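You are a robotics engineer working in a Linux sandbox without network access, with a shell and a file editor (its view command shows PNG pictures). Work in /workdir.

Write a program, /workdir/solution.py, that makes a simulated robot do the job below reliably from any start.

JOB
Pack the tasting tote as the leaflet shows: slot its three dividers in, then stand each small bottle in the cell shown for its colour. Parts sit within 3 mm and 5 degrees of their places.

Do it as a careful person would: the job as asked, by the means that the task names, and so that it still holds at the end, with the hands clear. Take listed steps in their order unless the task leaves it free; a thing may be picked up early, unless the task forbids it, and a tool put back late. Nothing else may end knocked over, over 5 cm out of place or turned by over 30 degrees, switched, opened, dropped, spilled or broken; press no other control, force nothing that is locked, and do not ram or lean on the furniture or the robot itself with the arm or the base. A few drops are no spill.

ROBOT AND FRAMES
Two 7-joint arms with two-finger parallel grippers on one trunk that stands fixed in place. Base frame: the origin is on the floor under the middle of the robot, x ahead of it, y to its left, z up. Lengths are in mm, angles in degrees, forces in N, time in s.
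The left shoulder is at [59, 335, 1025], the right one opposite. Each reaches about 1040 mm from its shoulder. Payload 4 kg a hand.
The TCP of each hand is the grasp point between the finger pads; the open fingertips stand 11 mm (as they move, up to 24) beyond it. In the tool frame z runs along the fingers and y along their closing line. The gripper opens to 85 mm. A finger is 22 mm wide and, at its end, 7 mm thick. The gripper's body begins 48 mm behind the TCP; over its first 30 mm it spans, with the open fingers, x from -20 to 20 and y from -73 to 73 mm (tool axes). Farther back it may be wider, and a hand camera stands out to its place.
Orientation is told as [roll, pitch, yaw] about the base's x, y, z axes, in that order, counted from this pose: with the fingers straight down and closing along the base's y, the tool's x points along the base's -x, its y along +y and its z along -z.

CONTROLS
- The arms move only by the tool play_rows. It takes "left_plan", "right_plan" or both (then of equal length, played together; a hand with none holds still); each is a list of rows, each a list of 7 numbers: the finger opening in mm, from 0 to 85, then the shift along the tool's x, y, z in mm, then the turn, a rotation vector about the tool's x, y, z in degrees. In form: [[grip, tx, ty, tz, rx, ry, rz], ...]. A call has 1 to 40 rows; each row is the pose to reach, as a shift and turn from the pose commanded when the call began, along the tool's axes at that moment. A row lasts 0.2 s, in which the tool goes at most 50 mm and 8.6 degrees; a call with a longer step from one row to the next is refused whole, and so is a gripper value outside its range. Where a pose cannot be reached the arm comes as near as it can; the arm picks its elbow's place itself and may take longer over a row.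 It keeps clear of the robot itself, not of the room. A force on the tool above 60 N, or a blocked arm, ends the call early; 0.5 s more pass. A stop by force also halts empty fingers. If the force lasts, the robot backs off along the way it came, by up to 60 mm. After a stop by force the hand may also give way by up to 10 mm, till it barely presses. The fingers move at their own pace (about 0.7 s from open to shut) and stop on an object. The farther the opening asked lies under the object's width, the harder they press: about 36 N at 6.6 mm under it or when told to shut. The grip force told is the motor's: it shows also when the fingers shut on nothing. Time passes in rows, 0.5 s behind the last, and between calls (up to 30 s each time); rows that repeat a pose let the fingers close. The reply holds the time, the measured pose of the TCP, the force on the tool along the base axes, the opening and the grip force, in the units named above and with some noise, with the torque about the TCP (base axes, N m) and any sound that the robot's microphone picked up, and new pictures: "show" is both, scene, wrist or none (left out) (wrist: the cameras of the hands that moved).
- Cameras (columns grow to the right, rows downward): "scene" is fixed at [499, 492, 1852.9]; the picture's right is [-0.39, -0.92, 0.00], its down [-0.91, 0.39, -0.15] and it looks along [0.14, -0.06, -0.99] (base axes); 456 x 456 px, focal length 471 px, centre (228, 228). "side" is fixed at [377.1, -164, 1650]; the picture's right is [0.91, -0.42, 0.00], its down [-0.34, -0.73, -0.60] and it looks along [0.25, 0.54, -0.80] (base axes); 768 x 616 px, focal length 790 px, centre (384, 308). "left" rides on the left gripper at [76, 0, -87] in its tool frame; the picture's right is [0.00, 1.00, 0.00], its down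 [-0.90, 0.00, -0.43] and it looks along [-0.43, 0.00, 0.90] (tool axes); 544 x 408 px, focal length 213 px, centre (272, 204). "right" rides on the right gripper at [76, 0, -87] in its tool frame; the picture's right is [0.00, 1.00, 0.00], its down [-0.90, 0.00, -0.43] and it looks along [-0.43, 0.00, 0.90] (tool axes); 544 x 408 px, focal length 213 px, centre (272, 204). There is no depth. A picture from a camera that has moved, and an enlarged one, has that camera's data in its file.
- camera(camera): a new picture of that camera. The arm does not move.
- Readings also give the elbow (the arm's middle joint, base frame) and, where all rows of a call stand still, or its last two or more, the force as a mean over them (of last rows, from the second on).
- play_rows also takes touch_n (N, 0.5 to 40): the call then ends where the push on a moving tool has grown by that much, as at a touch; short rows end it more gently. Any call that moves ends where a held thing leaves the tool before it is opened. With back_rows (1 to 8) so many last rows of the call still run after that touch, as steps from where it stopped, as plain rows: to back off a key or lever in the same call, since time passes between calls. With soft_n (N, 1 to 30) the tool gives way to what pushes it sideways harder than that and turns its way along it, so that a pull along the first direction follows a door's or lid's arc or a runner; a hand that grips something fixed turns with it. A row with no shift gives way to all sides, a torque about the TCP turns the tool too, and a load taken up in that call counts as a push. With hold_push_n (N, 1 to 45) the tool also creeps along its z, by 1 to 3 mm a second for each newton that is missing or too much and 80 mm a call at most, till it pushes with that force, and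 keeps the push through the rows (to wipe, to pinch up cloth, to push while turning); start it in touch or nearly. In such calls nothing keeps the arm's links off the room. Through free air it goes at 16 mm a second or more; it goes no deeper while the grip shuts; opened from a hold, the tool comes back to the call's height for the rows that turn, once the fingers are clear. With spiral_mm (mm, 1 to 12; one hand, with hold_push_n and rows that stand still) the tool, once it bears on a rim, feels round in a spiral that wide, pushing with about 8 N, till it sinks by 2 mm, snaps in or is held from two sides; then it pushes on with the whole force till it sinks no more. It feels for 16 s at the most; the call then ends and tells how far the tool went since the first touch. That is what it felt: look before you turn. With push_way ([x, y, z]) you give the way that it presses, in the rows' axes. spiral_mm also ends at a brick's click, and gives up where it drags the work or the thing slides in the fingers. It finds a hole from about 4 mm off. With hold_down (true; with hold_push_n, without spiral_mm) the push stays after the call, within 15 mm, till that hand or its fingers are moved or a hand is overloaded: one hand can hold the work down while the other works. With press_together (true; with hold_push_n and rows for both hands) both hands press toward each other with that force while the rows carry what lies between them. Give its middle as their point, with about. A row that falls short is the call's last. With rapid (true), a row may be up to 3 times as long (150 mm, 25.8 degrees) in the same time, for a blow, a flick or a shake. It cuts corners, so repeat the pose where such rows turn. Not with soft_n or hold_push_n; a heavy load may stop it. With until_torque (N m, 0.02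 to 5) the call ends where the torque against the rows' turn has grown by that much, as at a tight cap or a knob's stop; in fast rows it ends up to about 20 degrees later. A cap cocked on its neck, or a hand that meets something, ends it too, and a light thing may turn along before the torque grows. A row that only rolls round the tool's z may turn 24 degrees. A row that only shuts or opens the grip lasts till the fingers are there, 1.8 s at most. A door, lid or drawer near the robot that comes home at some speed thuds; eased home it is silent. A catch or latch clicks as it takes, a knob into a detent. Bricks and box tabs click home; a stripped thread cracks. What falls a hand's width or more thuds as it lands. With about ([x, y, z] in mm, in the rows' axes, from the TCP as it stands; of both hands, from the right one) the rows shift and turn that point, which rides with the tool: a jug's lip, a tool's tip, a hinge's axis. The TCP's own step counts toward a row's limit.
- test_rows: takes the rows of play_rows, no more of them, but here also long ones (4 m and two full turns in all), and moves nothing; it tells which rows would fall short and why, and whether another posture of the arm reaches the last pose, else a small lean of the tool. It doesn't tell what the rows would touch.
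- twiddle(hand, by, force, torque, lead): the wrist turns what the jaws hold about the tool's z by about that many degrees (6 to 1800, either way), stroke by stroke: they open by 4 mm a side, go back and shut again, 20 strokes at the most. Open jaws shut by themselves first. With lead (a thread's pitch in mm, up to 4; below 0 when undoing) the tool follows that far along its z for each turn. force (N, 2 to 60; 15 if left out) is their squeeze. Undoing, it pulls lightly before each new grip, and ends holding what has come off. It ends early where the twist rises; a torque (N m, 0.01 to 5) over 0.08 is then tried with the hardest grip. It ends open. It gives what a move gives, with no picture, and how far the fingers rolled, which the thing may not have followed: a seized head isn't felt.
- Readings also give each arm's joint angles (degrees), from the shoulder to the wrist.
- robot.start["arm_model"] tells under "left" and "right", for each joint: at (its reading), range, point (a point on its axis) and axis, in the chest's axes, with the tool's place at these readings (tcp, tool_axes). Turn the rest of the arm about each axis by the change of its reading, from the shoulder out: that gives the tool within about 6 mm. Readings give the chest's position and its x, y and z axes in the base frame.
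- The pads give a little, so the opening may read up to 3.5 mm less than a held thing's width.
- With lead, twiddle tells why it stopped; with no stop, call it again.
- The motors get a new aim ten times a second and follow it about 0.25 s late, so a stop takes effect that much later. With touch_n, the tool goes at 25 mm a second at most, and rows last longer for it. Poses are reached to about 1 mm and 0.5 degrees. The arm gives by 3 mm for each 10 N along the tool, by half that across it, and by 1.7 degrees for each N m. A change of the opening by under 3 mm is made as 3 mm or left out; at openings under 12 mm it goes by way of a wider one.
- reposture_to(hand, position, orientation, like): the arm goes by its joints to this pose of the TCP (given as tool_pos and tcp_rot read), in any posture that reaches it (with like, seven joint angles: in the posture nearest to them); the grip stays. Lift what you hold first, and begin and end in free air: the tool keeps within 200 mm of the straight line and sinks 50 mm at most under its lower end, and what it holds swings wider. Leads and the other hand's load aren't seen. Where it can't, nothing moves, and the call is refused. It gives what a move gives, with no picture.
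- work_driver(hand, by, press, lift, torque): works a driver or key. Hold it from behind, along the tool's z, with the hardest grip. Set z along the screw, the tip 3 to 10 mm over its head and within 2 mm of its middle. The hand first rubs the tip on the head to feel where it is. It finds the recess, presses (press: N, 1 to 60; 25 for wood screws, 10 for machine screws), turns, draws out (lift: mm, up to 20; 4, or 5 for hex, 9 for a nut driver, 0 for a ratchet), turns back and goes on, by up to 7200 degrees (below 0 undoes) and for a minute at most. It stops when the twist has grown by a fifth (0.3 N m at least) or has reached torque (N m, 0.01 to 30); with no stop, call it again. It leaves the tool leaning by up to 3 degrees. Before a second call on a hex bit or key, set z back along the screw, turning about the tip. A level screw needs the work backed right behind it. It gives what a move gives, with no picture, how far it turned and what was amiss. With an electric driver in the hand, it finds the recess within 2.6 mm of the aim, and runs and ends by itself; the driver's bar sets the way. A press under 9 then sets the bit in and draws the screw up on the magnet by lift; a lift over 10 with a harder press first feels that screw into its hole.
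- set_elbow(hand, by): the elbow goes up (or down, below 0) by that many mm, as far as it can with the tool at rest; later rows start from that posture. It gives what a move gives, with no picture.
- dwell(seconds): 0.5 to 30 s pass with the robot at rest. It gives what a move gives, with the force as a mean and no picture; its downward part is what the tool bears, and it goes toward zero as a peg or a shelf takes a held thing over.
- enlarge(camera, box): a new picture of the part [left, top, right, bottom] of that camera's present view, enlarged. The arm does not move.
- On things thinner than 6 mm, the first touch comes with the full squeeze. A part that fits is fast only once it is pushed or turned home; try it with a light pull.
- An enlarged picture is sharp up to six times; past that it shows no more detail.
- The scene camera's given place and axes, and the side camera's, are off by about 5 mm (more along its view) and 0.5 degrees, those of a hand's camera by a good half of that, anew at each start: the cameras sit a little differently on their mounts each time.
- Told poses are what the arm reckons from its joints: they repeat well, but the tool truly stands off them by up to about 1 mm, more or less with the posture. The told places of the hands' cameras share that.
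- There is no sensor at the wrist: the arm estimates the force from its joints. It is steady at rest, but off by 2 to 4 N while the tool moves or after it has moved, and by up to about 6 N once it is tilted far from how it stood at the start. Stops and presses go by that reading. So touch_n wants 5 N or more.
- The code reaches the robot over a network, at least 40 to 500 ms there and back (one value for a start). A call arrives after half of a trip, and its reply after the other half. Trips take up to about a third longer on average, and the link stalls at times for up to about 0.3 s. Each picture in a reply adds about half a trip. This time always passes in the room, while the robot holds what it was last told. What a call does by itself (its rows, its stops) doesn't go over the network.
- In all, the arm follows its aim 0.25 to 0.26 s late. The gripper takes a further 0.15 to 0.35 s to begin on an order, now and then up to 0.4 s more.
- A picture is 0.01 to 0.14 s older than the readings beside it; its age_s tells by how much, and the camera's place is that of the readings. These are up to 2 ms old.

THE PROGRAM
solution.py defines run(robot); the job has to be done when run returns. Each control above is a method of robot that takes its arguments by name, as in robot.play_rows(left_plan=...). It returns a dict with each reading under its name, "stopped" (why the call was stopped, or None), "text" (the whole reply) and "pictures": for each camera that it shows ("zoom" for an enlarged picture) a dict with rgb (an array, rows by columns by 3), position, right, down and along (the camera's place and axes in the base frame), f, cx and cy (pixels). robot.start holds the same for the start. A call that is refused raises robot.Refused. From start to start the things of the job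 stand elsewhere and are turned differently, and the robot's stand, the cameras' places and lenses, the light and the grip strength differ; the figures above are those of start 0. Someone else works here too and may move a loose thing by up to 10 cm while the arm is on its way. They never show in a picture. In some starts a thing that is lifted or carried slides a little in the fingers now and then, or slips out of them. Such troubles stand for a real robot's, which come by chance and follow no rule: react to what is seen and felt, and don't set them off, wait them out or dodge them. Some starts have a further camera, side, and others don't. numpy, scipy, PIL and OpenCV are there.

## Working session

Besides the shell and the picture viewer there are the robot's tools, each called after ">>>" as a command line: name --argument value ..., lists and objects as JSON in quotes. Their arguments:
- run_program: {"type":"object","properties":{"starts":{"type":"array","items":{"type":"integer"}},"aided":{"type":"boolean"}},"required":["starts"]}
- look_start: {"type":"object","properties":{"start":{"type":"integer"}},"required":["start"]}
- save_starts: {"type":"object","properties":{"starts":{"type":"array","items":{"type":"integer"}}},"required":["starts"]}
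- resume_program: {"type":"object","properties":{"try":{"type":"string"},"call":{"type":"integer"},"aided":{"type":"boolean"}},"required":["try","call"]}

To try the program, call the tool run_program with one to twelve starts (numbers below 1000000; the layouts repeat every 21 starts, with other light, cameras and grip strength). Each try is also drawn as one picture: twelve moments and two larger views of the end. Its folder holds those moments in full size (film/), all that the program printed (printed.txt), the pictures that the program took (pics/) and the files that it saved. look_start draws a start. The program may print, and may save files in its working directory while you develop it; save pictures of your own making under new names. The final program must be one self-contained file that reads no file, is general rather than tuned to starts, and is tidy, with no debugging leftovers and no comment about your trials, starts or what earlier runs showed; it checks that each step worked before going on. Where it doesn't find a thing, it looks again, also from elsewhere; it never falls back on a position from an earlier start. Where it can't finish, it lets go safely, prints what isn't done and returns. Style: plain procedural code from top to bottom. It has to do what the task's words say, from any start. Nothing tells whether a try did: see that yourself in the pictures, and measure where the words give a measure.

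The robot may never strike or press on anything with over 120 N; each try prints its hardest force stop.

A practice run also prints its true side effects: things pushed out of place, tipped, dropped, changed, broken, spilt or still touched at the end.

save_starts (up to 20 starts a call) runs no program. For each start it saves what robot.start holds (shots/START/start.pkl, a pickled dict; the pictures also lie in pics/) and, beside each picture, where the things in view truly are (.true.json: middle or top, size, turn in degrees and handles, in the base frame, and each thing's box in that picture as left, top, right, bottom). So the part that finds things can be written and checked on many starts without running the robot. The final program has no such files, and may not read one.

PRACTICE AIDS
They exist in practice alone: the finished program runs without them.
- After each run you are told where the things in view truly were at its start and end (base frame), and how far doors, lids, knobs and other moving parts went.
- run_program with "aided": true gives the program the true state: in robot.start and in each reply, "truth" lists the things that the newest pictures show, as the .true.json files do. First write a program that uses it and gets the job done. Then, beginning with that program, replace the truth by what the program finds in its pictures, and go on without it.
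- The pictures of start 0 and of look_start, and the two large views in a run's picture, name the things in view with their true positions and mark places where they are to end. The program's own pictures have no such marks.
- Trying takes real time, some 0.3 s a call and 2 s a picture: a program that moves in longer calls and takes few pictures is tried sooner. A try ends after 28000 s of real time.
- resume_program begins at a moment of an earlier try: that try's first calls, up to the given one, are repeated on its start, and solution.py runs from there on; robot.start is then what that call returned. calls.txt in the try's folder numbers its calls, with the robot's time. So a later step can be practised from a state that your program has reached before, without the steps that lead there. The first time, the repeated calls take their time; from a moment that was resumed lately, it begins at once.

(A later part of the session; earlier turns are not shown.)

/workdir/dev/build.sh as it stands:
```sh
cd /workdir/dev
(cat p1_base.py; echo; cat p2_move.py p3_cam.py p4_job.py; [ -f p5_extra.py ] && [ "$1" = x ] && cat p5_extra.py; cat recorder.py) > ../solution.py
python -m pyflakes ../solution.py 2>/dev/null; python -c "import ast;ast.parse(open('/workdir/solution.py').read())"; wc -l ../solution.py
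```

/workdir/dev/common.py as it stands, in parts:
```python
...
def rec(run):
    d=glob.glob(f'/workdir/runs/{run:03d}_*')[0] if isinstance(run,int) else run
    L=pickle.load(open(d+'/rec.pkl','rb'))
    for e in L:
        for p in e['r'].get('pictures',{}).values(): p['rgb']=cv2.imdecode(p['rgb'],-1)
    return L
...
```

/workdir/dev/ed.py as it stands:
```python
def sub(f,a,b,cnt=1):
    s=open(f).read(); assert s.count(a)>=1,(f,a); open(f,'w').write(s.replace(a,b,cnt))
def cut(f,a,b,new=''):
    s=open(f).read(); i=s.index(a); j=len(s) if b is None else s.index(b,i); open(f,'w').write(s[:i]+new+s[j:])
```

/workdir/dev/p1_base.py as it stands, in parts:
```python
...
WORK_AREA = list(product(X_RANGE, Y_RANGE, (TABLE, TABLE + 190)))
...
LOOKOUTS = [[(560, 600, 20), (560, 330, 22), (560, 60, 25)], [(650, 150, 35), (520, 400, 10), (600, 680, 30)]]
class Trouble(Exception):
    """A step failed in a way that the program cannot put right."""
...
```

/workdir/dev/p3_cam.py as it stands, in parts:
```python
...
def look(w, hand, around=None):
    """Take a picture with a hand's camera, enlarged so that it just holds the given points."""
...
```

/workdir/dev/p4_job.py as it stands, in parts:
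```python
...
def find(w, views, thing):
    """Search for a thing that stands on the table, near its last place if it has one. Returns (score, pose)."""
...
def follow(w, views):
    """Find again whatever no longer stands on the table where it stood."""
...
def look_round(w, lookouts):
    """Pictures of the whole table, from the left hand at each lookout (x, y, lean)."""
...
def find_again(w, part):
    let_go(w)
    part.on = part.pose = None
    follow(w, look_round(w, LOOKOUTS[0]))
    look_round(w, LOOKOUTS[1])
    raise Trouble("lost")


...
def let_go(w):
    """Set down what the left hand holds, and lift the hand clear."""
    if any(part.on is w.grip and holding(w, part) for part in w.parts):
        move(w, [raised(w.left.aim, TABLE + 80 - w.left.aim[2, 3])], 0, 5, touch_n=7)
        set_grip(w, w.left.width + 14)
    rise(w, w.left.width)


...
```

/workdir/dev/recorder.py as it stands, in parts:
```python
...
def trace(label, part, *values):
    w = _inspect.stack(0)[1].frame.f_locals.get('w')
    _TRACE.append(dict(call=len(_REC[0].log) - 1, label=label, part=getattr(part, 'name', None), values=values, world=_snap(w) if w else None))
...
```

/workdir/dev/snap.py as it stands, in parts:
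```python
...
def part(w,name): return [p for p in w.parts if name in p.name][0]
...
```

```bash
cd /workdir; cat dev/p4_job.py; cat dev/p5_extra.py dev/recorder.py
```

```text
# ---------------------------------------------------------------- looking round

def find(w, views, thing):
    """Search for a thing that stands on the table, near its last place if it has one. Returns (score, pose)."""
    step = 7 if thing.kind == "bottle" else 12
    xs, ys = np.arange(*X_RANGE, step), np.arange(*Y_RANGE, step)
    yaws = {"bottle": [0], "tote": range(0, 180, 12), "stand": range(0, 360, 15)}[thing.kind]
    if thing.pose is not None:
        xs, ys = xs[abs(xs - thing.pose[0, 3]) < 130], ys[abs(ys - thing.pose[1, 3]) < 130]
        yaws = [0] if thing.kind == "bottle" else heading(thing.pose) + np.arange(-36, 37, 12)
    spread = (4, 4, 0, 0, 0, 0) if thing.kind == "bottle" else (6, 6, 0, 0, 0, 5)
    screen(w, views, thing)
    return search(views, marks(w, thing), pose_grid(xs, ys, TABLE, yaws), spread)


def follow(w, views):
    """Find again whatever no longer stands on the table where it stood."""
    for thing in known(w):
        if thing.on is None and upright(thing.pose):
            score, pose = find(w, views, thing)
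            present = likeness(views, marks(w, thing), thing.pose[None])[0]
            if score > max(0.65, present + 0.15):
                trace("moved", thing, present, score, offset(thing.pose, pose))
                thing.pose = pose


def look_round(w, lookouts):
    """Pictures of the whole table, from the left hand at each lookout (x, y, lean)."""
    views = []
    for x, y, lean in lookouts:
        travel(w, hand_pose((x, y, 1150), 0, lean))
        views.append(look(w, w.left))
    return views


def read_leaflet(view):
    """The two rows of colours in the leaflet's plan, back row first, or None if they are not all in view."""
    dark = (paint(view, ["dark"]) > 0.5).astype(np.uint8)
    contours, tree = cv2.findContours(dark, cv2.RETR_CCOMP, cv2.CHAIN_APPROX_NONE)
    discs = {colour: [] for colour in COLOURS}
    for k, contour in enumerate(contours):
        (u, v), radius = cv2.minEnclosingCircle(contour)
        if tree[0, k, 3] >= 0 and radius > 3 and cv2.contourArea(contour) > 1.5 * radius ** 2:
            spot = ring(radius / 3, 0)[None, :, :2] + (u, v)
            shares = [sample(paint(view, [colour]), spot).mean() for colour in COLOURS]
            if max(shares) > 0.5:
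                discs[COLOURS[np.argmax(shares)]].append((u, v, COLOURS[np.argmax(shares)]))
    grid = np.array([(1, across, down) for down in range(2) for across in range(3)])
    for chosen in product(*discs.values()):
        chosen = sorted(chosen, key=lambda disc: disc[0])
        pairs = [sorted(chosen[k:k + 2], key=lambda disc: disc[1]) for k in (0, 2, 4)]
        rows = list(zip(*pairs))
        pixels = np.array([disc[:2] for row in rows for disc in row])
        fit = np.linalg.lstsq(grid, pixels, rcond=None)[0]
        if np.abs(grid @ fit - pixels).max() < 0.15 * np.linalg.det(fit[1:]) / np.linalg.norm(fit[1]):
            return [[disc[2] for disc in row] for row in rows]
    return None


def label_side(w, views):
    """-1 or 1: the long wall of the tote, along its y, that bears the label. 0 if neither wall is seen."""
    vote = 0.0
    for view, side in product(views, (-1, 1)):
        points = apply(w.tote.pose, [(x, side * (TOTE_Y + 1), z) for x in range(-40, 41, 10) for z in (40, 44, 48)])
        eye, (pixels, _) = eye_pose(view)[:3, 3], project(view, points)
        seen = inside(view, pixels) & ~hidden(eye, points, surroundings(w), view.fingers)
        if seen.any():
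            height = np.linalg.norm(pixels[2] - pixels[0])
            vote += side * height * seen.mean() * (0.35 - sample(paint(view, ["wood"]), pixels[None, seen]).mean())
    return int(np.sign(vote)) if abs(vote) > 0.3 else 0


def calibrate(w):
    """Learn how both cameras sit on their hands, from the tote seen from several sides. Returns the views."""
    radial = bearing(SHOULDER, w.tote.pose[:3, 3])
    views, matches = [], []
    for turn in (70, 0, -70):
        travel(w, frame(*w.tote.pose[:2, 3], 0, radial + turn) @ hand_pose((-170, 0, SAFE_HEIGHT), 0, 35))
        views.append(look(w, w.left, bounds(w.tote, 30)))
        rough = w.tote.pose
        if measure(w, views[-1:], w.tote, (12, 12, 7, 0, 0, 3)) < 0.6:
            w.tote.pose = rough
            return None
        matches += edge_matches(w, views[-1:], w.tote, [w.tote])
        w.tote.pose = frame(*w.tote.pose[:2, 3], TABLE, heading(w.tote.pose))
    w.left.mount, before = np.eye(4), w.left.mount
    if adjust(w.tote, matches, (8, 8, 0.5, 0, 0, 4), [w.left]) < 0.7:
        w.left.mount = before
        return None
    views.append(look(w, w.right, bounds(w.tote, 30)))
    known = w.tote.pose
    share = measure(w, views[-1:], w.tote, (9, 9, 7, 0, 0, 1))
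    matches = edge_matches(w, views[-1:], w.tote, [w.tote])
    w.tote.pose = known
    return views if share > 0.5 and adjust(w.tote, matches, np.zeros(6), [w.right]) > 0.6 else None


def survey(w):
    """Find all things, read the leaflet, and give each part its seat."""
    views = []
    for hand in (w.right, w.left):
        get_ready(w, hand)
    missing = [w.tote, w.stand] + [part for part in w.parts if part.kind == "bottle"]
    for lookouts in LOOKOUTS:
        views += look_round(w, lookouts) + [look(w, w.right, WORK_AREA)]
        for view in views[1], views[3]:
            balance(view)
        for thing in missing:
            score, pose = find(w, views, thing)
            thing.pose = pose if score > 0.58 else None
            trace("found", thing, score)
        missing = [thing for thing in missing if thing.pose is None]
        if not missing:
            break
    else:
        raise Trouble("not found: " + ", ".join(thing.name for thing in missing))

    for y in (180, 330, 50, 480):
        travel(w, hand_pose((660, y, 1110), 0, 42))
        rows = read_leaflet(look(w, w.left, [(x, y + side, z) for x, z in ((880, 750), (1100, 900))
                                             for side in (-200, 200)]))
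        if rows:
            break
    else:
        raise Trouble("the plan on the leaflet cannot be read")

    for _ in range(3):
        views = calibrate(w)
        side = label_side(w, views) if views else 0
        if side:
            break
        follow(w, look_round(w, LOOKOUTS[0]))
    else:
        raise Trouble("the tote and its label cannot be made out")
    if side > 0:
        w.tote.pose = w.tote.pose @ frame(yaw=180)

    def farthest_first(seats):
        return sorted(seats, key=lambda seat: -np.linalg.norm((w.tote.pose @ seat[0])[:2, 3] - SHOULDER[:2]))

    shorts = farthest_first([(frame(s * PITCH / 2, 0, TOTE_FLOOR, 90), None) for s in (-1, 1)])
    for part, (seat, _) in zip(w.parts, shorts + [(frame(z=TOTE_FLOOR), None)]):
        part.seat = seat
    bottles = {part.colour: part for part in w.parts[3:]}
    del w.parts[3:]
    for r, row in enumerate(rows):
        cells = [(frame((c - 1) * PITCH, (0.5 - r) * PITCH, TOTE_FLOOR), colour) for c, colour in enumerate(row)]
        for seat, colour in farthest_first(cells):
            bottles[colour].seat = seat
            w.parts.append(bottles[colour])


# ---------------------------------------------------------------- handling the parts

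def measure_standing(w, views, part):
    """Measure a part that waits to be taken, and first what it stands in. Returns whether it is there."""
    base = part.on or part
    before = base.pose
    pieces = [base] + [p for p in w.parts if p.on is base is w.stand]
    share = measure(w, views, base, (8, 8, 0, 0, 0, 3) if part.on else (10, 10, 0, 0, 0, 0), pieces)
    trace("standing", part, share)
    if share < 0.45:
        base.pose = before
        return False
    if part.on:
        before = part.pose
        if measure(w, views, part, (3, 3, 0, 0, 0, 0) if part.kind == "bottle" else (1, 0.5, 0, 2.5, 0, 0)) < 0.6:
            part.pose = before
    return True


def hold(w, part, pose):
    """Note that the left fingers now hold a part that has this pose."""
    middle = np.linalg.inv(pose) @ w.left.pose[:, 3]
    w.grip.pose = np.linalg.inv(w.left.pose) @ pose @ frame(*middle[:3])
    part.on, part.pose = w.grip, frame(-middle[0], 0, -middle[2])


def holding(w, part):
    low, high = (20, 30) if part.kind == "bottle" else (1.5, 7)
    return low < w.left.width < high


def measure_held(w, views, part):
    """Measure how a part hangs in the fingers. Returns how far it has slid down since last seen."""
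    spread = (3, 1.5, 6, 0, 3, 0 if part.kind == "bottle" else 0.6)
    before = best = w.grip.pose
    most = 0.45
    for slide in (0, 11, 22):
        w.grip.pose = before @ frame(z=-slide)
        share = measure(w, views, w.grip, spread, [part])
        if abs(offset(before, w.grip.pose)[4]) > 2.5:
            share = measure(w, views, w.grip, spread, [part])
        if share > most:
            best, most = w.grip.pose, share + 0.05
        if share > 0.7:
            break
    w.grip.pose = best
    trace("held", part, most - 0.05, offset(before, best))
    return -offset(before, best)[2]


def take(w, part):
    """Go to a part, look at it closely and grip it. Returns the plan, or None if it is not in the fingers."""
    for _ in range(4):
        plan = plan_part(w, part)
        if plan is None:
            pull_tote(w)
            continue
        travel(w, plan.take[-1])
        planned = where(part)
        views = [look(w, w.left)]
        follow(w, views)
        if np.linalg.norm(where(part)[:3, 3] - planned[:3, 3]) < 12:
            break
    else:
        raise Trouble(f"there is no way to take the {part.name} and set it in")
    opening = OPENING[part.kind]
    if not measure_standing(w, views, part):
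        return None
    plan = plan_part(w, part) or plan
    way = plan.take[0] @ np.linalg.inv(plan.grasp)
    must_move(w, plan.take[:1:-1], max(opening, 36))
    views = [look(w, w.left, bounds(part.on or part, 20))]
    if not measure_standing(w, views, part):
        return None
    way = nearest_way(part.kind, where(part), way)
    if part.kind != "bottle":
        top = apply(way, plan.grasp[:3, 3])
        way = frame(*top, heading(way)) @ frame(*-plan.grasp[:3, 3])
    goal = way @ plan.grasp
    must_move(w, [raised(goal, 40)], opening)
    if move(w, [goal], opening, 5, touch_n=9) and w.left.pose[2, 3] > goal[2, 3] + 4:
        trace("descent blocked", part)
        return None
    set_grip(w, 0)
    if not holding(w, part):
        trace("no grip", part)
        set_grip(w, opening)
        return None
    hold(w, part, way)
    gripped = w.left.aim
    if move(w, [raised(gripped, 30)], 0, 10) or not holding(w, part):
        return None
    if measure_held(w, [look(w, hand, bounds(part, 20)) for hand in (w.left, w.right)], part) > 12:
        return None
    return plan


def hover_pose(w, part, seat):
    """The tool's pose with the part above its seat, a divider turned so that the right camera sees its face."""
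    in_hand = w.grip.pose @ part.pose
    obstacles = surroundings(w, without=part)
    balls = np.vstack([hand_balls(w.left.width), placed(in_hand, part_balls(part.kind))])
    sight = bearing(w.right.pose[:3, 3], seat[:3, 3])
    best, least = None, np.inf
    for turns in ([0],) if part.kind == "bottle" else ((0, 15, 30, 45), (-15, -30, -45)):
        for turn in turns:
            above = raised(seat, entry_height(part.kind) - 8 + HEADROOM) @ frame(yaw=turn) @ np.linalg.inv(in_hand)
            pose = within_reach(above)
            if turn and clearance(placed(pose, balls), obstacles) < 12:
                break
            cost = (max(0, 45 - abs(wrap(heading(pose) - sight, 180))) + strain(pose) + 0.1 * abs(turn)
                    + 0.3 * np.linalg.norm(pose[:3, 3] - above[:3, 3]))
            if cost < least:
                best, least = pose, cost
    return best


def measure_tote(w, part):
    """Look at the tote and a part in or over it with both cameras, and measure the tote. Returns the views."""
    around = np.vstack([bounds(w.tote, 14), bounds(part, 8)])
    views = [look(w, w.left, around), look(w, w.right, around)]
    before = w.tote.pose
    share = measure(w, views, w.tote, (6, 6, 0, 0, 0, 3))
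    trace("tote", part, share)
    if share < 0.65:
        w.tote.pose = before
        follow(w, [look(w, w.left)])
        around = np.vstack([bounds(w.tote, 25), bounds(part, 8)])
        views = [look(w, w.left, around), look(w, w.right, around)]
        if measure(w, views, w.tote, (16, 16, 0, 0, 0, 7)) < 0.55:
            raise Trouble("the tote cannot be made out")
    adjust(w.tote, edge_matches(w, views, w.tote, [w.tote]), (1, 1, 0, 0, 0, 0.5), [w.right], 0.2)
    return views


def put(w, part, plan):
    """Carry the held part to its seat, lower it in and let go. Returns False if it is lost on the way."""
    way = plan.put[0] @ np.linalg.inv(plan.grasp)
    for attempt in range(6):
        seat = nearest_way(part.kind, w.tote.pose @ part.seat, way)
        if move(w, carry_path(w, part, w.left.aim, hover_pose(w, part, seat)), 0, 35) or not holding(w, part):
            return False
        views = measure_tote(w, part)
        planned, seat = seat, nearest_way(part.kind, w.tote.pose @ part.seat, way)
        if np.linalg.norm(seat[:3, 3] - planned[:3, 3]) > 10:
            continue
        measure_held(w, views, part)
        goal = seat @ np.linalg.inv(w.grip.pose @ part.pose)
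        entry = entry_height(part.kind)
        above = within_reach(raised(goal, max(entry, w.left.aim[2, 3] - goal[2, 3])))
        if move(w, [above, raised(goal, entry)], 0, 15) or not holding(w, part):
            return False
        stopped = move(w, [raised(goal, -3)], 0, 5, touch_n=8)
        if not holding(w, part):
            return False
        gap = w.left.pose[2, 3] - goal[2, 3]
        trace("inserted", part, gap, stopped)
        if gap < 9:
            set_grip(w, OPENING[part.kind])
            part.on, part.pose = w.tote, part.seat
            must_move(w, [within_reach(raised(w.left.aim, 45))], OPENING[part.kind], 20)
            return True
        if move(w, [raised(w.left.aim, entry - gap)], 0, 10) or not holding(w, part):
            return False
    raise Trouble(f"the {part.name} does not go in")


def seated(w, part):
    """Look whether a part stands in its seat."""
    travel(w, raised(w.left.aim, max(0, SAFE_HEIGHT + 20 - w.left.aim[2, 3])))
    views = measure_tote(w, part)
    share = measure(w, views, part, (3, 3, 12, 0, 0, 0) if part.kind == "bottle" else (1, 1, 12, 1, 0, 0))
    error = offset(part.seat, part.pose)
    trace("seated", part, share, error)
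    part.pose = part.seat
    return share > 0.4 and abs(error[2]) < 4


def pull_tote(w):
    raise Trouble("out of reach")


def find_again(w, part):
    let_go(w)
    part.on = part.pose = None
    follow(w, look_round(w, LOOKOUTS[0]))
    look_round(w, LOOKOUTS[1])
    raise Trouble("lost")


def pack(w, part):
    for _ in range(5):
        plan = take(w, part)
        if plan and put(w, part, plan):
            seated(w, part)
            return
        find_again(w, part)
    raise Trouble(f"the {part.name} does not stay in the fingers")


def let_go(w):
    """Set down what the left hand holds, and lift the hand clear."""
    if any(part.on is w.grip and holding(w, part) for part in w.parts):
        move(w, [raised(w.left.aim, TABLE + 80 - w.left.aim[2, 3])], 0, 5, touch_n=7)
        set_grip(w, w.left.width + 14)
    rise(w, w.left.width)


def new_thing(name, kind, on=None, pose=None, colour=None):
    return SimpleNamespace(name=name, kind=kind, on=on, pose=pose, colour=colour, seat=None, play=1.0)


def run(robot):
    w = SimpleNamespace(robot=robot, tote=new_thing("tote", "tote"), stand=new_thing("divider stand", "stand"))
    w.left, w.right = (SimpleNamespace(name=name, on=None, mount=np.eye(4)) for name in ("left", "right"))
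    note(w, robot.start)
    for hand in (w.left, w.right):
        hand.aim = hand.pose
        hand.camera = np.linalg.inv(hand.pose) @ camera_pose(robot.start["pictures"][hand.name])
    w.grip = new_thing("grip", None, on=w.left)
    w.parts = [new_thing(kind + " divider", kind, w.stand, frame(0, slot * STAND_PITCH, STAND_FLOOR) @ nudge([0, 0, 0, -2, 0, 0]))
               for slot, kind in ((-1, "short"), (0, "short"), (1, "long"))]
    w.parts += [new_thing(colour + " bottle", "bottle", colour=colour) for colour in COLOURS]
    done = 0
    try:
        survey(w)
        for part in w.parts:
            pack(w, part)
            done += 1
        print("The tote is packed.")
    except (Trouble, robot.Refused) as trouble:
        print(f"Stopped, because {trouble}. Not packed: {', '.join(part.name for part in w.parts[done:])}.")
    let_go(w)


import zlib as _zlib
_SEED = {}
_real_move = move
def move(w, path, grip, speed=40.0, hand=None, **options):
    import inspect
    caller = inspect.stack(0)[1]
    if caller.function == 'put' and speed == 35:
        if not _SEED:
            rng = np.random.default_rng(_zlib.crc32(w.robot.start['pictures']['scene']['rgb'].tobytes()))
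            _SEED.update(n=int(rng.choice(DROP_PARTS)), t=rng.uniform(0.1, 1.35))
        part = caller.frame.f_locals['part']
        if w.parts[_SEED['n']] is part and 'done' not in _SEED:
            _SEED['done'] = 1
            k = int(_SEED['t'] * len(path))
            trace('DROP', part, _SEED['t'])
            if k >= len(path):
                _real_move(w, path, grip, speed)
                _real_move(w, [w.left.aim], w.left.width + 6, speed)
            else:
                real = w.robot
                class P:
                    def play_rows(s, left_plan):
                        j = max(0, int(_SEED['t'] * (len(left_plan) - 2)) - 1)
                        return real.play_rows(left_plan=[[w.left.width + 6 if i >= j else 0.0] + r[1:] for i, r in enumerate(left_plan)])
                w.robot = P()
                try: _real_move(w, path, grip, speed)
                finally: w.robot = real
            set_grip(w, 0)
            return None
    return _real_move(w, path, grip, speed, hand, **options)
DROP_PARTS = [0, 0, 1, 1, 2, 2]


import inspect as _inspect, pickle as _pickle, traceback as _tb
_TRACE = []
_REC = []
def _snap(w):
    out = {}
    for k, t in enumerate([w.tote, w.stand] + w.parts):
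        out[(t.name, k if t.kind == 'short' else 0)] = (None if t.pose is None or (t.on is not None and t.on.pose is None) else where(t), getattr(t.on, 'name', None), t.seat)
    return dict(things=out, mounts=(w.left.mount, w.right.mount), gains=(getattr(w.left, 'gain', None), getattr(w.right, 'gain', None)))
def trace(label, part, *values):
    w = _inspect.stack(0)[1].frame.f_locals.get('w')
    _TRACE.append(dict(call=len(_REC[0].log) - 1, label=label, part=getattr(part, 'name', None), values=values, world=_snap(w) if w else None))
class _Recorder:
    def __init__(self, robot):
        self._r = robot; self.Refused = robot.Refused; self.start = robot.start; self.log = []; self.last = robot.start
        self._add('start', {}, robot.start, '')
    def _add(self, name, kw, reply, tag):
        r = dict(reply)
        if 'pictures' in r:
            r['pictures'] = {k: {**p, 'rgb': cv2.imencode('.png', np.ascontiguousarray(p['rgb']))[1]} for k, p in r['pictures'].items()}
        self.log.append(dict(name=name, kw=kw, r=r, tag=tag))
    def save(self):
        _pickle.dump(self.log, open('rec.pkl', 'wb')); _pickle.dump(_TRACE, open('trace.pkl', 'wb'))
    def __getattr__(self, name):
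        f = getattr(self._r, name)
        def call(**kw):
            tag = '<'.join(fr.function for fr in _inspect.stack(0)[1:6])
            reply = f(**kw); self.last = reply
            self._add(name, kw, reply, tag)
            return reply
        return call
_run = run
def run(robot):
    rec = _Recorder(robot); _REC.append(rec)
    try:
        _run(rec)
    except Exception:
        print(_tb.format_exc()[-330:])
    finally:
        rec.save()
```

```bash
cd /workdir; cat dev/score.py dev/tr.py dev/snap.py dev/t12.py dev/t13.py dev/ed.py; ls; ls runs 2>/dev/null | tail -5; nproc
```

```text
"""score aided dev runs from recorded truth; usage: score.py run..."""
from replay import *
PLAN=[['purple','green','red'],['yellow','blue','orange']]
def known_truth(L):
    known={}; out=[]
    for e in L:
        T=e['r'].get('truth',[])
        for n in {t['name'] for t in T}:
            ts=[t for t in T if t['name']==n]
            if n=='short divider' and len(ts)==1 and len(known.get(n,[]))==2:
                ts=ts+[max(known[n],key=lambda k:np.linalg.norm(np.array(k['centre'])-ts[0]['centre']))]
            known[n]=ts
        out.append([t for ts in known.values() for t in ts])
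    return out
def judge(T):
    P=tpose([t for t in T if 'tote' in t['name']][0])@frame(y=.5); worst=0; bad=[]
    for t in T:
        c=apply(np.linalg.inv(P),t['centre']); a=0
        if t['name']=='short divider': e=c-(np.sign(c[0])*28.5,0,58); a=wrap(t['yaw']-heading(P)-90,180)
        elif t['name']=='long divider': e=c-(0,0,69); a=wrap(t['yaw']-heading(P),180)
        elif 'bottle' in t['name']:
            col=NAMES[t['name'].split()[1]]; r=int(col in PLAN[1]); e=c-((PLAN[r].index(col)-1)*57,28.5-57*r,100.3)
        else: continue
        n=np.linalg.norm(e)
        if n>3 or abs(a)>5 or t['tilt']>5: bad.append((t['name'],e.round(1).tolist(),t['tilt']))
        else: worst=max(worst,n)
    return worst,bad
if __name__=='__main__':
  for d in runs(*map(int,sys.argv[1:])):
    L=pickle.load(open(d+'/rec.pkl','rb')); TR=pickle.load(open(d+'/trace.pkl','rb')); K=known_truth(L)
    out=d.split('start')[1]
    if K[-1]:
        worst,bad=judge(K[-1]); out+=f' worst {worst:.1f} '+(f'BAD {len(bad)} {bad[0]}' if bad else 'ok')
    for lab in ('standing','tote','held','seated'):
        v=[t['values'][0] for t in TR if t['label']==lab]
        if v: out+=f' {lab[:4]} {min(v):.2f}'
    out+=' slid '+str([round(-t['values'][1][2]) for t in TR if t['label']=='held' and abs(t['values'][1][2])>2])
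    print(out)
    for t in TR:
        if t['label'] not in('standing','tote','held','seated','inserted','moved') or (t['label']=='inserted' and abs(t['values'][0])>2.5) or (t['label']=='moved' and np.linalg.norm(t['values'][2][:2])>15) or (t['label']=='seated' and np.abs(t['values'][1][:3]).max()>2.5):
            print('    ',t['call'],t['label'],t['part'],*[round(float(v),2) if isinstance(v,(float,np.floating)) else v.round(1) if isinstance(v,np.ndarray) else v for v in t['values']])
    for i,e in enumerate(L):
        st=e['r'].get('stopped')
        if st and 'touch' not in st: print('    ',i,'STOP',st[:70],e['tag'].split('<')[1:3],e['r'].get('left_tool_pos'))
import pickle,sys,glob,numpy as np
np.set_printoptions(suppress=True,precision=1,linewidth=160)
d=glob.glob(f'/workdir/runs/{int(sys.argv[1]):03d}_start{sys.argv[2]}')[0]
for t in pickle.load(open(d+'/trace.pkl','rb')):
    if len(sys.argv)>3 and not any(k in t['label'] or k in (t['part'] or '') for k in sys.argv[3:]): continue
    print(t['call'],t['label'],t['part'],*[round(float(v),2) if isinstance(v,(float,np.floating)) else v for v in t['values']])
from replay import *
from score import known_truth
exec(open('p2_move.py').read()+open('p4_job.py').read())
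def trace(*a): pass
def load_run(n,s):
    d=glob.glob(f'/workdir/runs/{n:03d}_start{s}')[0]
    L,w,views=frames(d); TR=pickle.load(open(d+'/trace.pkl','rb'))
    return L,w,views,TR
def set_world(w,snap):
    w.parts=[]
    for (name,k),(pose,on,seat) in snap['things'].items():
        if name=='tote': w.tote=new_thing(name,'tote',pose=pose); continue
        if name=='divider stand': w.stand=new_thing(name,'stand',pose=pose); continue
        kind='bottle' if 'bottle' in name else name.split()[0]
        t=new_thing(name,kind,colour=name.split()[0] if kind=='bottle' else None); t.seat=seat
        t.on={'tote':w.tote,'divider stand':w.stand}.get(on); t.pose=pose if t.on is None else np.linalg.inv(t.on.pose)@pose
        w.parts.append(t)
    w.left.mount,w.right.mount=snap['mounts']; w.left.gain,w.right.gain=snap['gains']
def part(w,name): return [p for p in w.parts if name in p.name][0]
INV={v:k for k,v in NAMES.items()}
def dots(im,v,pts,col,s=1):
    for u in project(v,pts)[0]: cv2.circle(im,tuple(((u+.5)*s-.5).round().astype(int).tolist()),1,col,-1)
from snap import *
from multiprocessing import Pool
def scatter(kind, around, count):
    random=np.random.default_rng(0)
    poses=np.tile(np.eye(4),(count,1,1)); poses[:,:3,:3]=Rotation.random(count,random).as_matrix()
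    poses[:,:3,3]=random.uniform((around[0]-200,around[1]-250,TABLE),(around[0]+200,around[1]+250,TABLE+170),(count,3))
    poses=poses@frame(z=-EXTENT[kind][2]/2)
    low=(poses[:,2,:3]@part_balls(kind)[:,:3].T).min(1)+poses[:,2,3]
    return poses[(low>TABLE-10)&(low<TABLE+120)]
def one(d):
    s=int(d.split('start')[1]); L,w,views,TR=load_run(int(sys.argv[1]),s)
    dr=[t for t in TR if t['label']=='DROP'][0]; name=dr['part']; key=INV.get(name.split()[0],name)
    set_world(w,dr['world']); idx=[v[1] for v in dr['world']['things'].values()].index('grip')-2; p=w.parts[idx]
    vs=[v for v in views if v.i>dr['call']][:int(sys.argv[2])]
    t=max(tget(vs[-1],key),key=lambda t:t['tilt']*10+(-t['centre'][1]/100))
    t0=time.time(); screen(w,vs,p); t1=time.time()
    around=(where(p)[:2,3]+w.tote.pose[:2,3])/2
    mid=frame(z=EXTENT[p.kind][2]/2); M=[(apply(np.linalg.inv(mid),pts),n) for pts,n in marks(w,p)]
    P=scatter(p.kind,around,150000)@mid
    sc=likeness(vs,M,P); t2=time.time()
    found=[climb(vs,M,P[k],np.array([10,10,10,12,12,12.])) for k in np.argsort(sc)[-12:]]
    best=max(found,key=lambda f:f[0])
    found=[climb(vs,M,best[1]@nudge([0,0,0,0,a,0]),np.array([5,5,5,6,6,6.])) for a in (0,90,180,270)]
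    found=[(f[0],f[1]@np.linalg.inv(mid)) for f in found]; t3=time.time()
    sh=[]
    for f in found:
        p.on=None; p.pose=f[1]
        for _ in range(4): share=adjust(p,edge_matches(w,vs,p,[p]),np.full(6,2.))
        sh.append((round(f[0],2),round(share,2),round(np.degrees(np.arccos(p.pose[2,2]))),round(np.linalg.norm(apply(p.pose,mid[:3,3])-t['centre'])),p.pose))
    print(s,name[:5],'tilt',t['tilt'],[tuple(map(float,x[:4])) for x in sh],np.round(np.diff([t0,t1,t2,t3]),1))
    p.pose=max(sh,key=lambda x:x[0]+x[1])[4]; v=vs[1]; im=draw(w,v,[p],s=2); c=(project(v,t['centre'])[0]*2).astype(int); x0,y0=np.clip(c-150,0,(788,516))
    return im[y0:y0+300,x0:x0+300]
if __name__=='__main__': mont(Pool(2).map(one,runs(int(sys.argv[1]))),'m.png',6)
from common import *
exec(open('p1_base.py').read()+open('p2_move.py').read()+open('truthworld.py').read())
w=SimpleNamespace(); world_from_truth(w,truth(13))
for p in w.parts: print(p.name,p.pose[:3,3].round(),round(heading(p.pose)))
print(w.tote[:3,3],heading(w.tote))
part=w.parts[0]
obs=surroundings(w,without=part)
for grasp,cost in grasps('short'):
    if abs(grasp[2,3]-94)>1 or abs(grasp[0,3])>1: continue
    lean=np.degrees(np.arccos(-grasp[2,2]))
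    out=[]
    for way in [w.tote@part.seat, w.tote@part.seat@frame(yaw=180)]:
        P=way@grasp
        c=column(P,entry_height(part),w.table+208+grasp[2,3])
        out.append((round(heading(P)),round(np.linalg.norm(wrist_offset(raised(P,entry_height(part))))),None if c is None else round(clearance(np.vstack([placed(p,hand_balls(16)) for p in c]),obs),1), None if c is None else round(column_cost(w,c,'short',grasp,16,obs),1)))
    print(round(lean),out, round(best_column(w,part,part.pose,grasp,14,35,obs)[0],1))
def sub(f,a,b,cnt=1):
    s=open(f).read(); assert s.count(a)>=1,(f,a); open(f,'w').write(s.replace(a,b,cnt))
def cut(f,a,b,new=''):
    s=open(f).read(); i=s.index(a); j=len(s) if b is None else s.index(b,i); open(f,'w').write(s[:i]+new+s[j:])
dev
pics
runs
shots
solution.py
start0
016_start51
016_start52
016_start53
016_start54
016_start56
2
```

```bash
cd /workdir/dev; cat > /tmp/e.py <<'EOF'
from ed import *
sub('p4_job.py','''        views = [look(w, w.left)]
        follow(w, views)
''','''        views = [look(w, w.left)]
        follow(w, views + [look(w, w.right, WORK_AREA)])
''')
sub('p4_job.py','''        follow(w, [look(w, w.left)])
''','''        follow(w, [look(w, w.left), look(w, w.right, WORK_AREA)])
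''')
sub('p4_job.py','''        follow(w, look_round(w, LOOKOUTS[0]))
    else''','''        follow(w, look_round(w, LOOKOUTS[0]))
    else''')
sub('p4_job.py','''        views.append(look(w, w.left))
    return views
''','''        views.append(look(w, w.left))
    return views + [look(w, w.right, WORK_AREA)]
''')
sub('p4_job.py',"views += look_round(w, lookouts) + [look(w, w.right, WORK_AREA)]","views += look_round(w, lookouts)")
sub('score.py',"not in('standing','tote','held','seated','inserted','moved')","not in('standing','tote','held','seated','inserted','found')")
sub('score.py',"if st and 'touch' not in st:","if st and 'touch' not in st and 'force on the tool changed' not in st:")
EOF
PYTHONPATH=. python /tmp/e.py; sh build.sh; cat replay.py common.py t9.py; ls ../runs/015_start43; cat ../runs/015_start43/calls.txt | head -30
```

```text
1231 ../solution.py
from common import *
import time,sys
exec(open('p1_base.py').read()+open('p3_cam.py').read())
NAMES={'raspberry':'red','rosehip':'orange','dandelion':'yellow','gooseberry':'green','blueberry':'blue','elderberry':'purple'}
def tpose(t): return frame(t['centre'][0],t['centre'][1],t['centre'][2]-t['size'][2]/2,t['yaw'])
def rnote(w,r):
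    for n,h in w.hands.items():
        if n+'_tool_pos' in r:
            h.pose=frame(*r[n+'_tool_pos']); h.pose[:3,:3]=Rotation.from_euler('xyz',r[n+'_tcp_rot'],degrees=True).as_matrix()@np.diag([-1.,1,-1]); h.width=r[n+'_grip_width']
def new_world():
    w=SimpleNamespace(hands={n:SimpleNamespace(name=n,on=None,mount=np.eye(4)) for n in('left','right')})
    w.tote=SimpleNamespace(kind='tote',pose=None,on=None); w.stand=SimpleNamespace(kind='stand',pose=None,on=None); w.parts=[]
    w.left,w.right=w.hands["left"],w.hands["right"]; w.grip=SimpleNamespace(name="grip",kind=None,on=w.left,pose=None)
    return w
NOM=nudge([76,0,-87,0,0,0]); NOM[:3,:3]=Rotation.from_matrix(np.array([[0,1,0],[-.9035,0,-.4287],[-.4287,0,.9035]]).T).as_matrix()
np.set_printoptions(suppress=True,linewidth=170)
def frames(d):
    L=rec(d); w=new_world(); out=[]; known={}
    for i,e in enumerate(L):
        rnote(w,e['r'])
        if i==0:
            for n,h in w.hands.items(): h.camera=NOM if os.environ.get('NOM') else np.linalg.inv(h.pose)@camera_pose(e['r']['pictures'][n])
        T=e['r'].get('truth',[])
        for n in {t['name'] for t in T}:
            ts=[t for t in T if t['name']==n]
            if n=='short divider' and len(ts)==1 and len(known.get(n,[]))==2:
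                ts=ts+[max(known[n],key=lambda k:np.linalg.norm(np.array(k['centre'])-ts[0]['centre']))]
            known[n]=ts
        if e['name'] in('camera','enlarge') and e['kw']['camera'] in w.hands:
            v=make_view(w,w.hands[e["kw"]["camera"]],list(e['r']['pictures'].values())[0]); v.i=i; v.T=[t for ts in known.values() for t in ts]; v.tag=e['tag']; v.full=e['name']=='camera'; v.tool=w.hands['left'].pose; v.width=w.hands['left'].width
            out.append(v)
    return L,w,out
def tget(v,key): return [t for t in v.T if key in t['name']]
def draw(w,v,things,matches=(),s=1):
    im=cv2.resize(v.rgb.astype(np.uint8),None,fx=s,fy=s,interpolation=cv2.INTER_CUBIC)
    for t in things:
        f=scan(w,v,t,[t],1)
        if f:
            for u in project(v,apply(where(t),f.points))[0]: cv2.circle(im,tuple(((u+.5)*s-.5).round().astype(int).tolist()),0 if s<2 else 1,(0,255,255),-1)
    return im
import pickle, json, numpy as np, cv2, glob, os
from PIL import Image
def load(s): return pickle.load(open(f'/workdir/shots/{s}/start.pkl','rb'))
def truth(s):
    T={}
    for f in glob.glob(f'/workdir/shots/{s}/pics/*.true.json'):
        for t in json.load(open(f))['things']:
            T[(t['name'],tuple(t['centre']))]=t
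    return list(T.values())
def save(name,img): Image.fromarray(np.asarray(img).astype(np.uint8)).save('/workdir/dev/'+name)
def mont(files,name,cols=3,scale=1.0):
    ims=[cv2.imread(f)[...,::-1] if isinstance(f,str) else f for f in files]
    h=max(i.shape[0] for i in ims); w=max(i.shape[1] for i in ims)
    out=[]
    for f,i in zip(files,ims):
        o=np.zeros((h,w,3),np.uint8); o[:i.shape[0],:i.shape[1]]=i
        if scale!=1: o=cv2.resize(o,None,fx=scale,fy=scale,interpolation=cv2.INTER_AREA if scale<1 else cv2.INTER_CUBIC)
        if isinstance(f,str): cv2.putText(o,os.path.basename(f)[:-4],(5,18),0,0.6,(255,0,255),1)
        out.append(o)
    while len(out)%cols: out.append(np.zeros_like(out[0]))
    save(name,np.vstack([np.hstack(out[i:i+cols]) for i in range(0,len(out),cols)]))
def rec(run):
    d=glob.glob(f'/workdir/runs/{run:03d}_*')[0] if isinstance(run,int) else run
    L=pickle.load(open(d+'/rec.pkl','rb'))
    for e in L:
        for p in e['r'].get('pictures',{}).values(): p['rgb']=cv2.imdecode(p['rgb'],-1)
    return L
def runs(*nums): return sorted(sum([glob.glob(f'/workdir/runs/{a:03d}_*') for a in nums],[]),key=lambda d:int(d.split('start')[1]))
def pics(L): return [(i,e['kw']['camera'],list(e['r']['pictures'].values())[0]) for i,e in enumerate(L) if e['name'] in('camera','enlarge')]
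from snap import *
from multiprocessing import Pool
def one(d):
    s=int(d.split('start')[1]); L,w,views,TR=load_run(int(d.split('/')[-1][:3]),s); out=[]
    if not TR: return out
    set_world(w,TR[0]['world']); w.left.mount=w.right.mount=np.eye(4)
    vs=[v for v in views if 'survey' in v.tag.split('<')[:3] and 'calibrate' not in v.tag and v.full][:4]
    line=f'{s} '
    for th in [w.tote,w.stand]+w.parts[3:]:
        old=th.pose; th.pose=None; t0=time.time(); sc,pose=find(w,vs,th); th.pose=old
        tt=tget(vs[-1],INV[th.colour] if th.colour else 'tasting tote' if th is w.tote else 'stand')[0]
        line+=f' {th.name[:3]} {sc:.2f}/{np.linalg.norm(pose[:2,3]-tt["centre"][:2]):.0f}'
        if th.colour:
            G=pose_grid(np.arange(*X_RANGE,7),np.arange(*Y_RANGE,7),TABLE,[0]); G=G[np.linalg.norm(G[:,:2,3]-tt['centre'][:2],axis=1)>30]
            line+=f'({likeness(vs,marks(w,th),G).max():.2f})'
    print(line)
    for t in TR:
        if t['label']=='standing' and 'bottle' in t['part']:
            set_world(w,t['world']); v=[v for v in views if v.i<=t['call']][-1]; p=part(w,t['part']); tt=tget(v,INV[p.colour])[0]
            if np.linalg.norm(p.pose[:2,3]-tt['centre'][:2])>10: continue
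            p.pose=p.pose@frame(4,-3); sh=measure(w,[v],p,(10,10,0,0,0,0))
            out.append([v.full,sh,*(frame(yaw=-heading(v.tool))[:2,:2]@(p.pose[:2,3]-tt['centre'][:2]))])
    return out
if __name__=='__main__':
    A=np.array(sum(Pool(2).map(one,runs(12)),[]))
    for k in (1,0): B=A[A[:,0]==k]; print(len(B),B.mean(0).round(2),B.std(0).round(2),B.min(0).round(2),B.max(0).round(2))
calls.txt
film
film.png
pics
printed.txt
rec.pkl
solution.py
trace.pkl
1 1.5 s play_rows
2 6.7 s reposture_to
3 8.1 s play_rows
4 17.7 s reposture_to
5 19.1 s play_rows
6 19.3 s camera
7 22.2 s play_rows
8 22.5 s camera
9 25.4 s play_rows
10 25.7 s camera
11 26.1 s enlarge
12 31.9 s play_rows
13 32.2 s enlarge
14 36.1 s play_rows
15 36.4 s enlarge
16 40.9 s play_rows
17 41.2 s enlarge
18 45.4 s play_rows
19 45.7 s enlarge
20 46.8 s enlarge
21 51.8 s play_rows
22 52.0 s camera
23 52.5 s enlarge
24 55.9 s play_rows
25 56.2 s enlarge
26 57.8 s play_rows
27 60.5 s play_rows
28 62.5 s play_rows
29 64.3 s play_rows
30 64.5 s camera
```

>>> run_program --starts '[57]' --aided true

```text
start 57: the program ran to its end; ended at 221 s after 136 calls; force stops 0; side effects: none; picture: runs/017_start57/film.png
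truly, at the start (base frame, mm): tasting tote middle [738.0, 352.0, 784.0], turned -159.0 degrees; short divider middle [620.0, 555.0, 798.0], turned -8.0 degrees; short divider middle [613.0, 511.0, 798.0], turned -8.0 degrees; long divider middle [626.0, 600.0, 809.0], turned -8.0 degrees; small elderberry bottle middle [712.0, 167.0, 832.0], turned 137.0 degrees; small gooseberry bottle middle [556.0, -8.0, 832.0], turned -176.0 degrees; small raspberry bottle middle [535.0, 268.0, 832.0], turned -11.0 degrees; small dandelion bottle middle [550.0, 85.0, 832.0], turned 77.0 degrees; small blueberry bottle middle [626.0, 183.0, 832.0], turned -81.0 degrees; small rosehip bottle middle [649.0, 10.0, 832.0], turned 12.0 degrees; divider stand middle [619.0, 554.0, 754.0], turned -98.0 degrees
truly, at the end (base frame, mm): tasting tote middle [739.0, 352.0, 784.0], turned -159.0 degrees; short divider middle [713.0, 341.0, 798.0], turned -69.0 degrees; short divider middle [766.0, 362.0, 798.0], turned -69.0 degrees; long divider middle [740.0, 352.0, 809.0], turned 21.0 degrees; small elderberry bottle middle [801.0, 345.0, 840.0], turned 153.0 degrees; small gooseberry bottle middle [556.0, -7.0, 832.0], turned -174.0 degrees; small raspberry bottle middle [535.0, 268.0, 832.0], turned -11.0 degrees; small dandelion bottle middle [550.0, 85.0, 832.0], turned 77.0 degrees; small blueberry bottle middle [626.0, 183.0, 832.0], turned -81.0 degrees; small rosehip bottle middle [649.0, 10.0, 832.0], turned 12.0 degrees; divider stand middle [620.0, 558.0, 754.0], turned -98.0 degrees
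Stopped, because lost. Not packed: green bottle, red bottle, yellow bottle, blue bottle, orange bottle.
```

```bash
cd /workdir/dev; python tr.py 17 57; tail -32 ../runs/017_start57/calls.txt; python - <<'EOF'
from common import *
L=rec(17)
for i,e in enumerate(L):
    if i>108 and i<126: print(i,e['name'],e['tag'],e['r'].get('left_tool_pos'),e['r'].get('left_grip_width'),e['r'].get('stopped'),[ (t['centre'],t['tilt']) for t in e['r'].get('truth',[]) if 'goose' in t['name']])
EOF
```

```text
11 found tote 0.77
11 found divider stand 0.8
11 found red bottle 0.95
11 found orange bottle 0.89
11 found yellow bottle 0.9
11 found green bottle 0.96
11 found blue bottle 0.94
11 found purple bottle 0.96
23 standing short divider 0.79
25 standing short divider 0.77
31 held short divider 0.89 [-0.   0.5 -0.3  0.  -0.1 -0. ]
34 tote short divider 0.98
34 held short divider 0.63 [-0.1 -0.2 -4.7  0.  -1.4  0. ]
36 inserted short divider 0.15 None
42 tote short divider 0.99
42 seated short divider 0.88 [ 0.1 -0.1 -0.4 -0.1 -0.   0. ]
45 standing short divider 0.69
47 standing short divider 0.58
53 held short divider 0.84 [-0.3  0.4  0.2 -0.   0.  -0.2]
56 tote short divider 0.93
56 held short divider 0.78 [-1.2  0.1  0.4 -0.   0.1 -0. ]
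58 inserted short divider 0.39 None
64 tote short divider 0.93
64 seated short divider 0.87 [ 1.   0.6 -0.5  0.2 -0.   0. ]
67 standing long divider 0.63
69 standing long divider 0.92
75 held long divider 0.75 [ 1.2  0.3 -0.9 -0.  -0.7 -0.3]
78 tote long divider 0.98
78 held long divider 0.73 [-1.9  0.2  0.  -0.   0.1 -0. ]
80 inserted long divider -0.91 None
86 tote long divider 0.99
86 seated long divider 0.88 [-0.6  1.  -1.   0.4  0.   0. ]
89 standing purple bottle 0.78
91 standing purple bottle 0.75
97 held purple bottle 0.81 [-0.4  1.1 -0.7  0.   0.4 -0. ]
100 tote purple bottle 0.97
100 held purple bottle 0.82 [ 0.7 -0.   0.3  0.  -0.3 -0. ]
102 inserted purple bottle -0.19 None
108 tote purple bottle 0.97
108 seated purple bottle 0.86 [ 1.4  0.1 -0.6  0.  -0.   0. ]
111 standing green bottle 0.83
113 standing green bottle 0.72
119 held green bottle 0.78 [ -1.5  -0.8 -22.5   0.    0.1   0. ]
105 180.0 s play_rows
106 181.7 s play_rows
107 181.7 s enlarge
108 181.8 s enlarge
109 185.8 s play_rows
110 185.8 s camera
111 185.9 s enlarge
112 188.7 s play_rows
113 188.7 s enlarge
114 189.9 s play_rows
115 192.7 s play_rows
116 194.4 s play_rows
117 196.2 s play_rows
118 196.2 s enlarge
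119 196.3 s enlarge
120 197.7 s play_rows
121 199.2 s play_rows
122 201.0 s play_rows
123 205.6 s play_rows
124 205.6 s camera
125 208.2 s play_rows
126 208.3 s camera
127 210.9 s play_rows
128 210.9 s camera
129 211.0 s enlarge
130 214.5 s play_rows
131 214.6 s camera
132 217.6 s play_rows
133 217.6 s camera
134 220.7 s play_rows
135 220.7 s camera
136 220.8 s enlarge
109 play_rows move<must_move<travel<take<pack [554.0, -0.9, 1003.8] 85.2 None [([556.0, -8.0, 832.0], 0)]
110 camera look<take<pack<run<run None None None [([556.0, -8.0, 832.0], 0)]
111 enlarge look<take<pack<run<run None None None [([556.0, -8.0, 832.0], 0)]
112 play_rows move<must_move<take<pack<run [553.6, -6.7, 955.0] 40.4 None [([556.0, -8.0, 832.0], 0)]
113 enlarge look<take<pack<run<run None None None [([556.0, -8.0, 832.0], 0)]
114 play_rows move<must_move<take<pack<run [555.1, -6.8, 955.0] 40.4 None [([556.0, -8.0, 832.0], 0)]
115 play_rows move<take<pack<run<run [554.9, -7.2, 914.5] 40.4 None [([556.0, -8.0, 832.0], 0)]
116 play_rows set_grip<take<pack<run<run [554.9, -7.3, 914.7] 25.6 None [([556.0, -8.0, 833.0], 0)]
117 play_rows move<take<pack<run<run [554.8, -6.6, 944.9] 25.6 None [([556.0, -7.0, 839.0], 0)]
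118 enlarge look<take<pack<run<run None None None [([556.0, -7.0, 839.0], 0)]
119 enlarge look<take<pack<run<run None None None [([556.0, -7.0, 839.0], 0)]
120 play_rows move<let_go<find_again<pack<run [555.0, -6.7, 938.9] 25.6 stopped in row 3 (left hand): the force on the tool changed by as much as was asked; the commanded pose now lies on the row's line, as far along as the tool got [([556.0, -7.0, 833.0], 0)]
121 play_rows set_grip<let_go<find_again<pack<run [555.2, -6.8, 939.0] 40.0 None [([556.0, -7.0, 832.0], 0)]
122 play_rows move<must_move<rise<let_go<find_again [554.9, -6.3, 1004.9] 40.0 None [([556.0, -7.0, 832.0], 0)]
123 play_rows move<must_move<travel<look_round<find_again [560.5, 600.8, 1147.5] 85.2 None [([556.0, -7.0, 832.0], 0)]
124 camera look<look_round<find_again<pack<run None None None [([556.0, -7.0, 832.0], 0)]
125 play_rows move<must_move<travel<look_round<find_again [562.4, 330.0, 1149.9] 85.2 None [([556.0, -7.0, 832.0], 0)]
```

```bash
cd /workdir/dev; cat > /tmp/e.py <<'EOF'
from ed import *
cut('p4_job.py','def find_again','def pack','''def find_again(w, part):
    let_go(w)
    part.on = part.pose = None
    views = look_round(w, LOOKOUTS[0])
    follow(w, views)
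    if part.kind == "bottle":
        score, pose = find(w, views, part)
        trace("again", part, score)
        if score > 0.85 and not any(t["label"] == "DROP" for t in _TRACE):
            part.pose = pose
            return
    look_round(w, LOOKOUTS[1])
    raise Trouble("lost")


''')
sub('p5_extra.py','DROP_PARTS = [0, 0, 1, 1, 2, 2]','DROP_PARTS = [3, 3, 4, 4, 5, 6, 7, 8]')
EOF
PYTHONPATH=. python /tmp/e.py; sh build.sh x; cat t11.py
```

```text
1271 ../solution.py
from snap import *
ims=[]
for d in runs(int(sys.argv[1])):
    s=int(d.split('start')[1]); L,w,views,TR=load_run(int(sys.argv[1]),s)
    dr=[t for t in TR if t['label']=='DROP'][0]; name=dr['part']; key=INV.get(name.split()[0],name)
    vs=[v for v in views if v.i>dr['call']]
    T=tget(vs[-1],key); t=max(T,key=lambda t:t['tilt']*10+(-t['centre'][1]/100))
    print(s,name,round(dr['values'][0],2),t['centre'],t['yaw'],t['tilt'],t['size'])
    for v in ([v for v in vs if v.hand.name=='left'][1],[v for v in vs if v.hand.name=='right'][0]):
        c=project(v,t['centre'])[0].astype(int); r=80; x0,y0=np.clip(c-r,0,np.array(v.rgb.shape[1::-1])-2*r)
        im=cv2.resize(v.rgb[y0:y0+2*r,x0:x0+2*r].astype(np.uint8),(256,256),interpolation=cv2.INTER_CUBIC); cv2.putText(im,str(s),(5,20),0,.6,(255,255,0),1); ims.append(im)
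mont(ims,'m.png',6)
```

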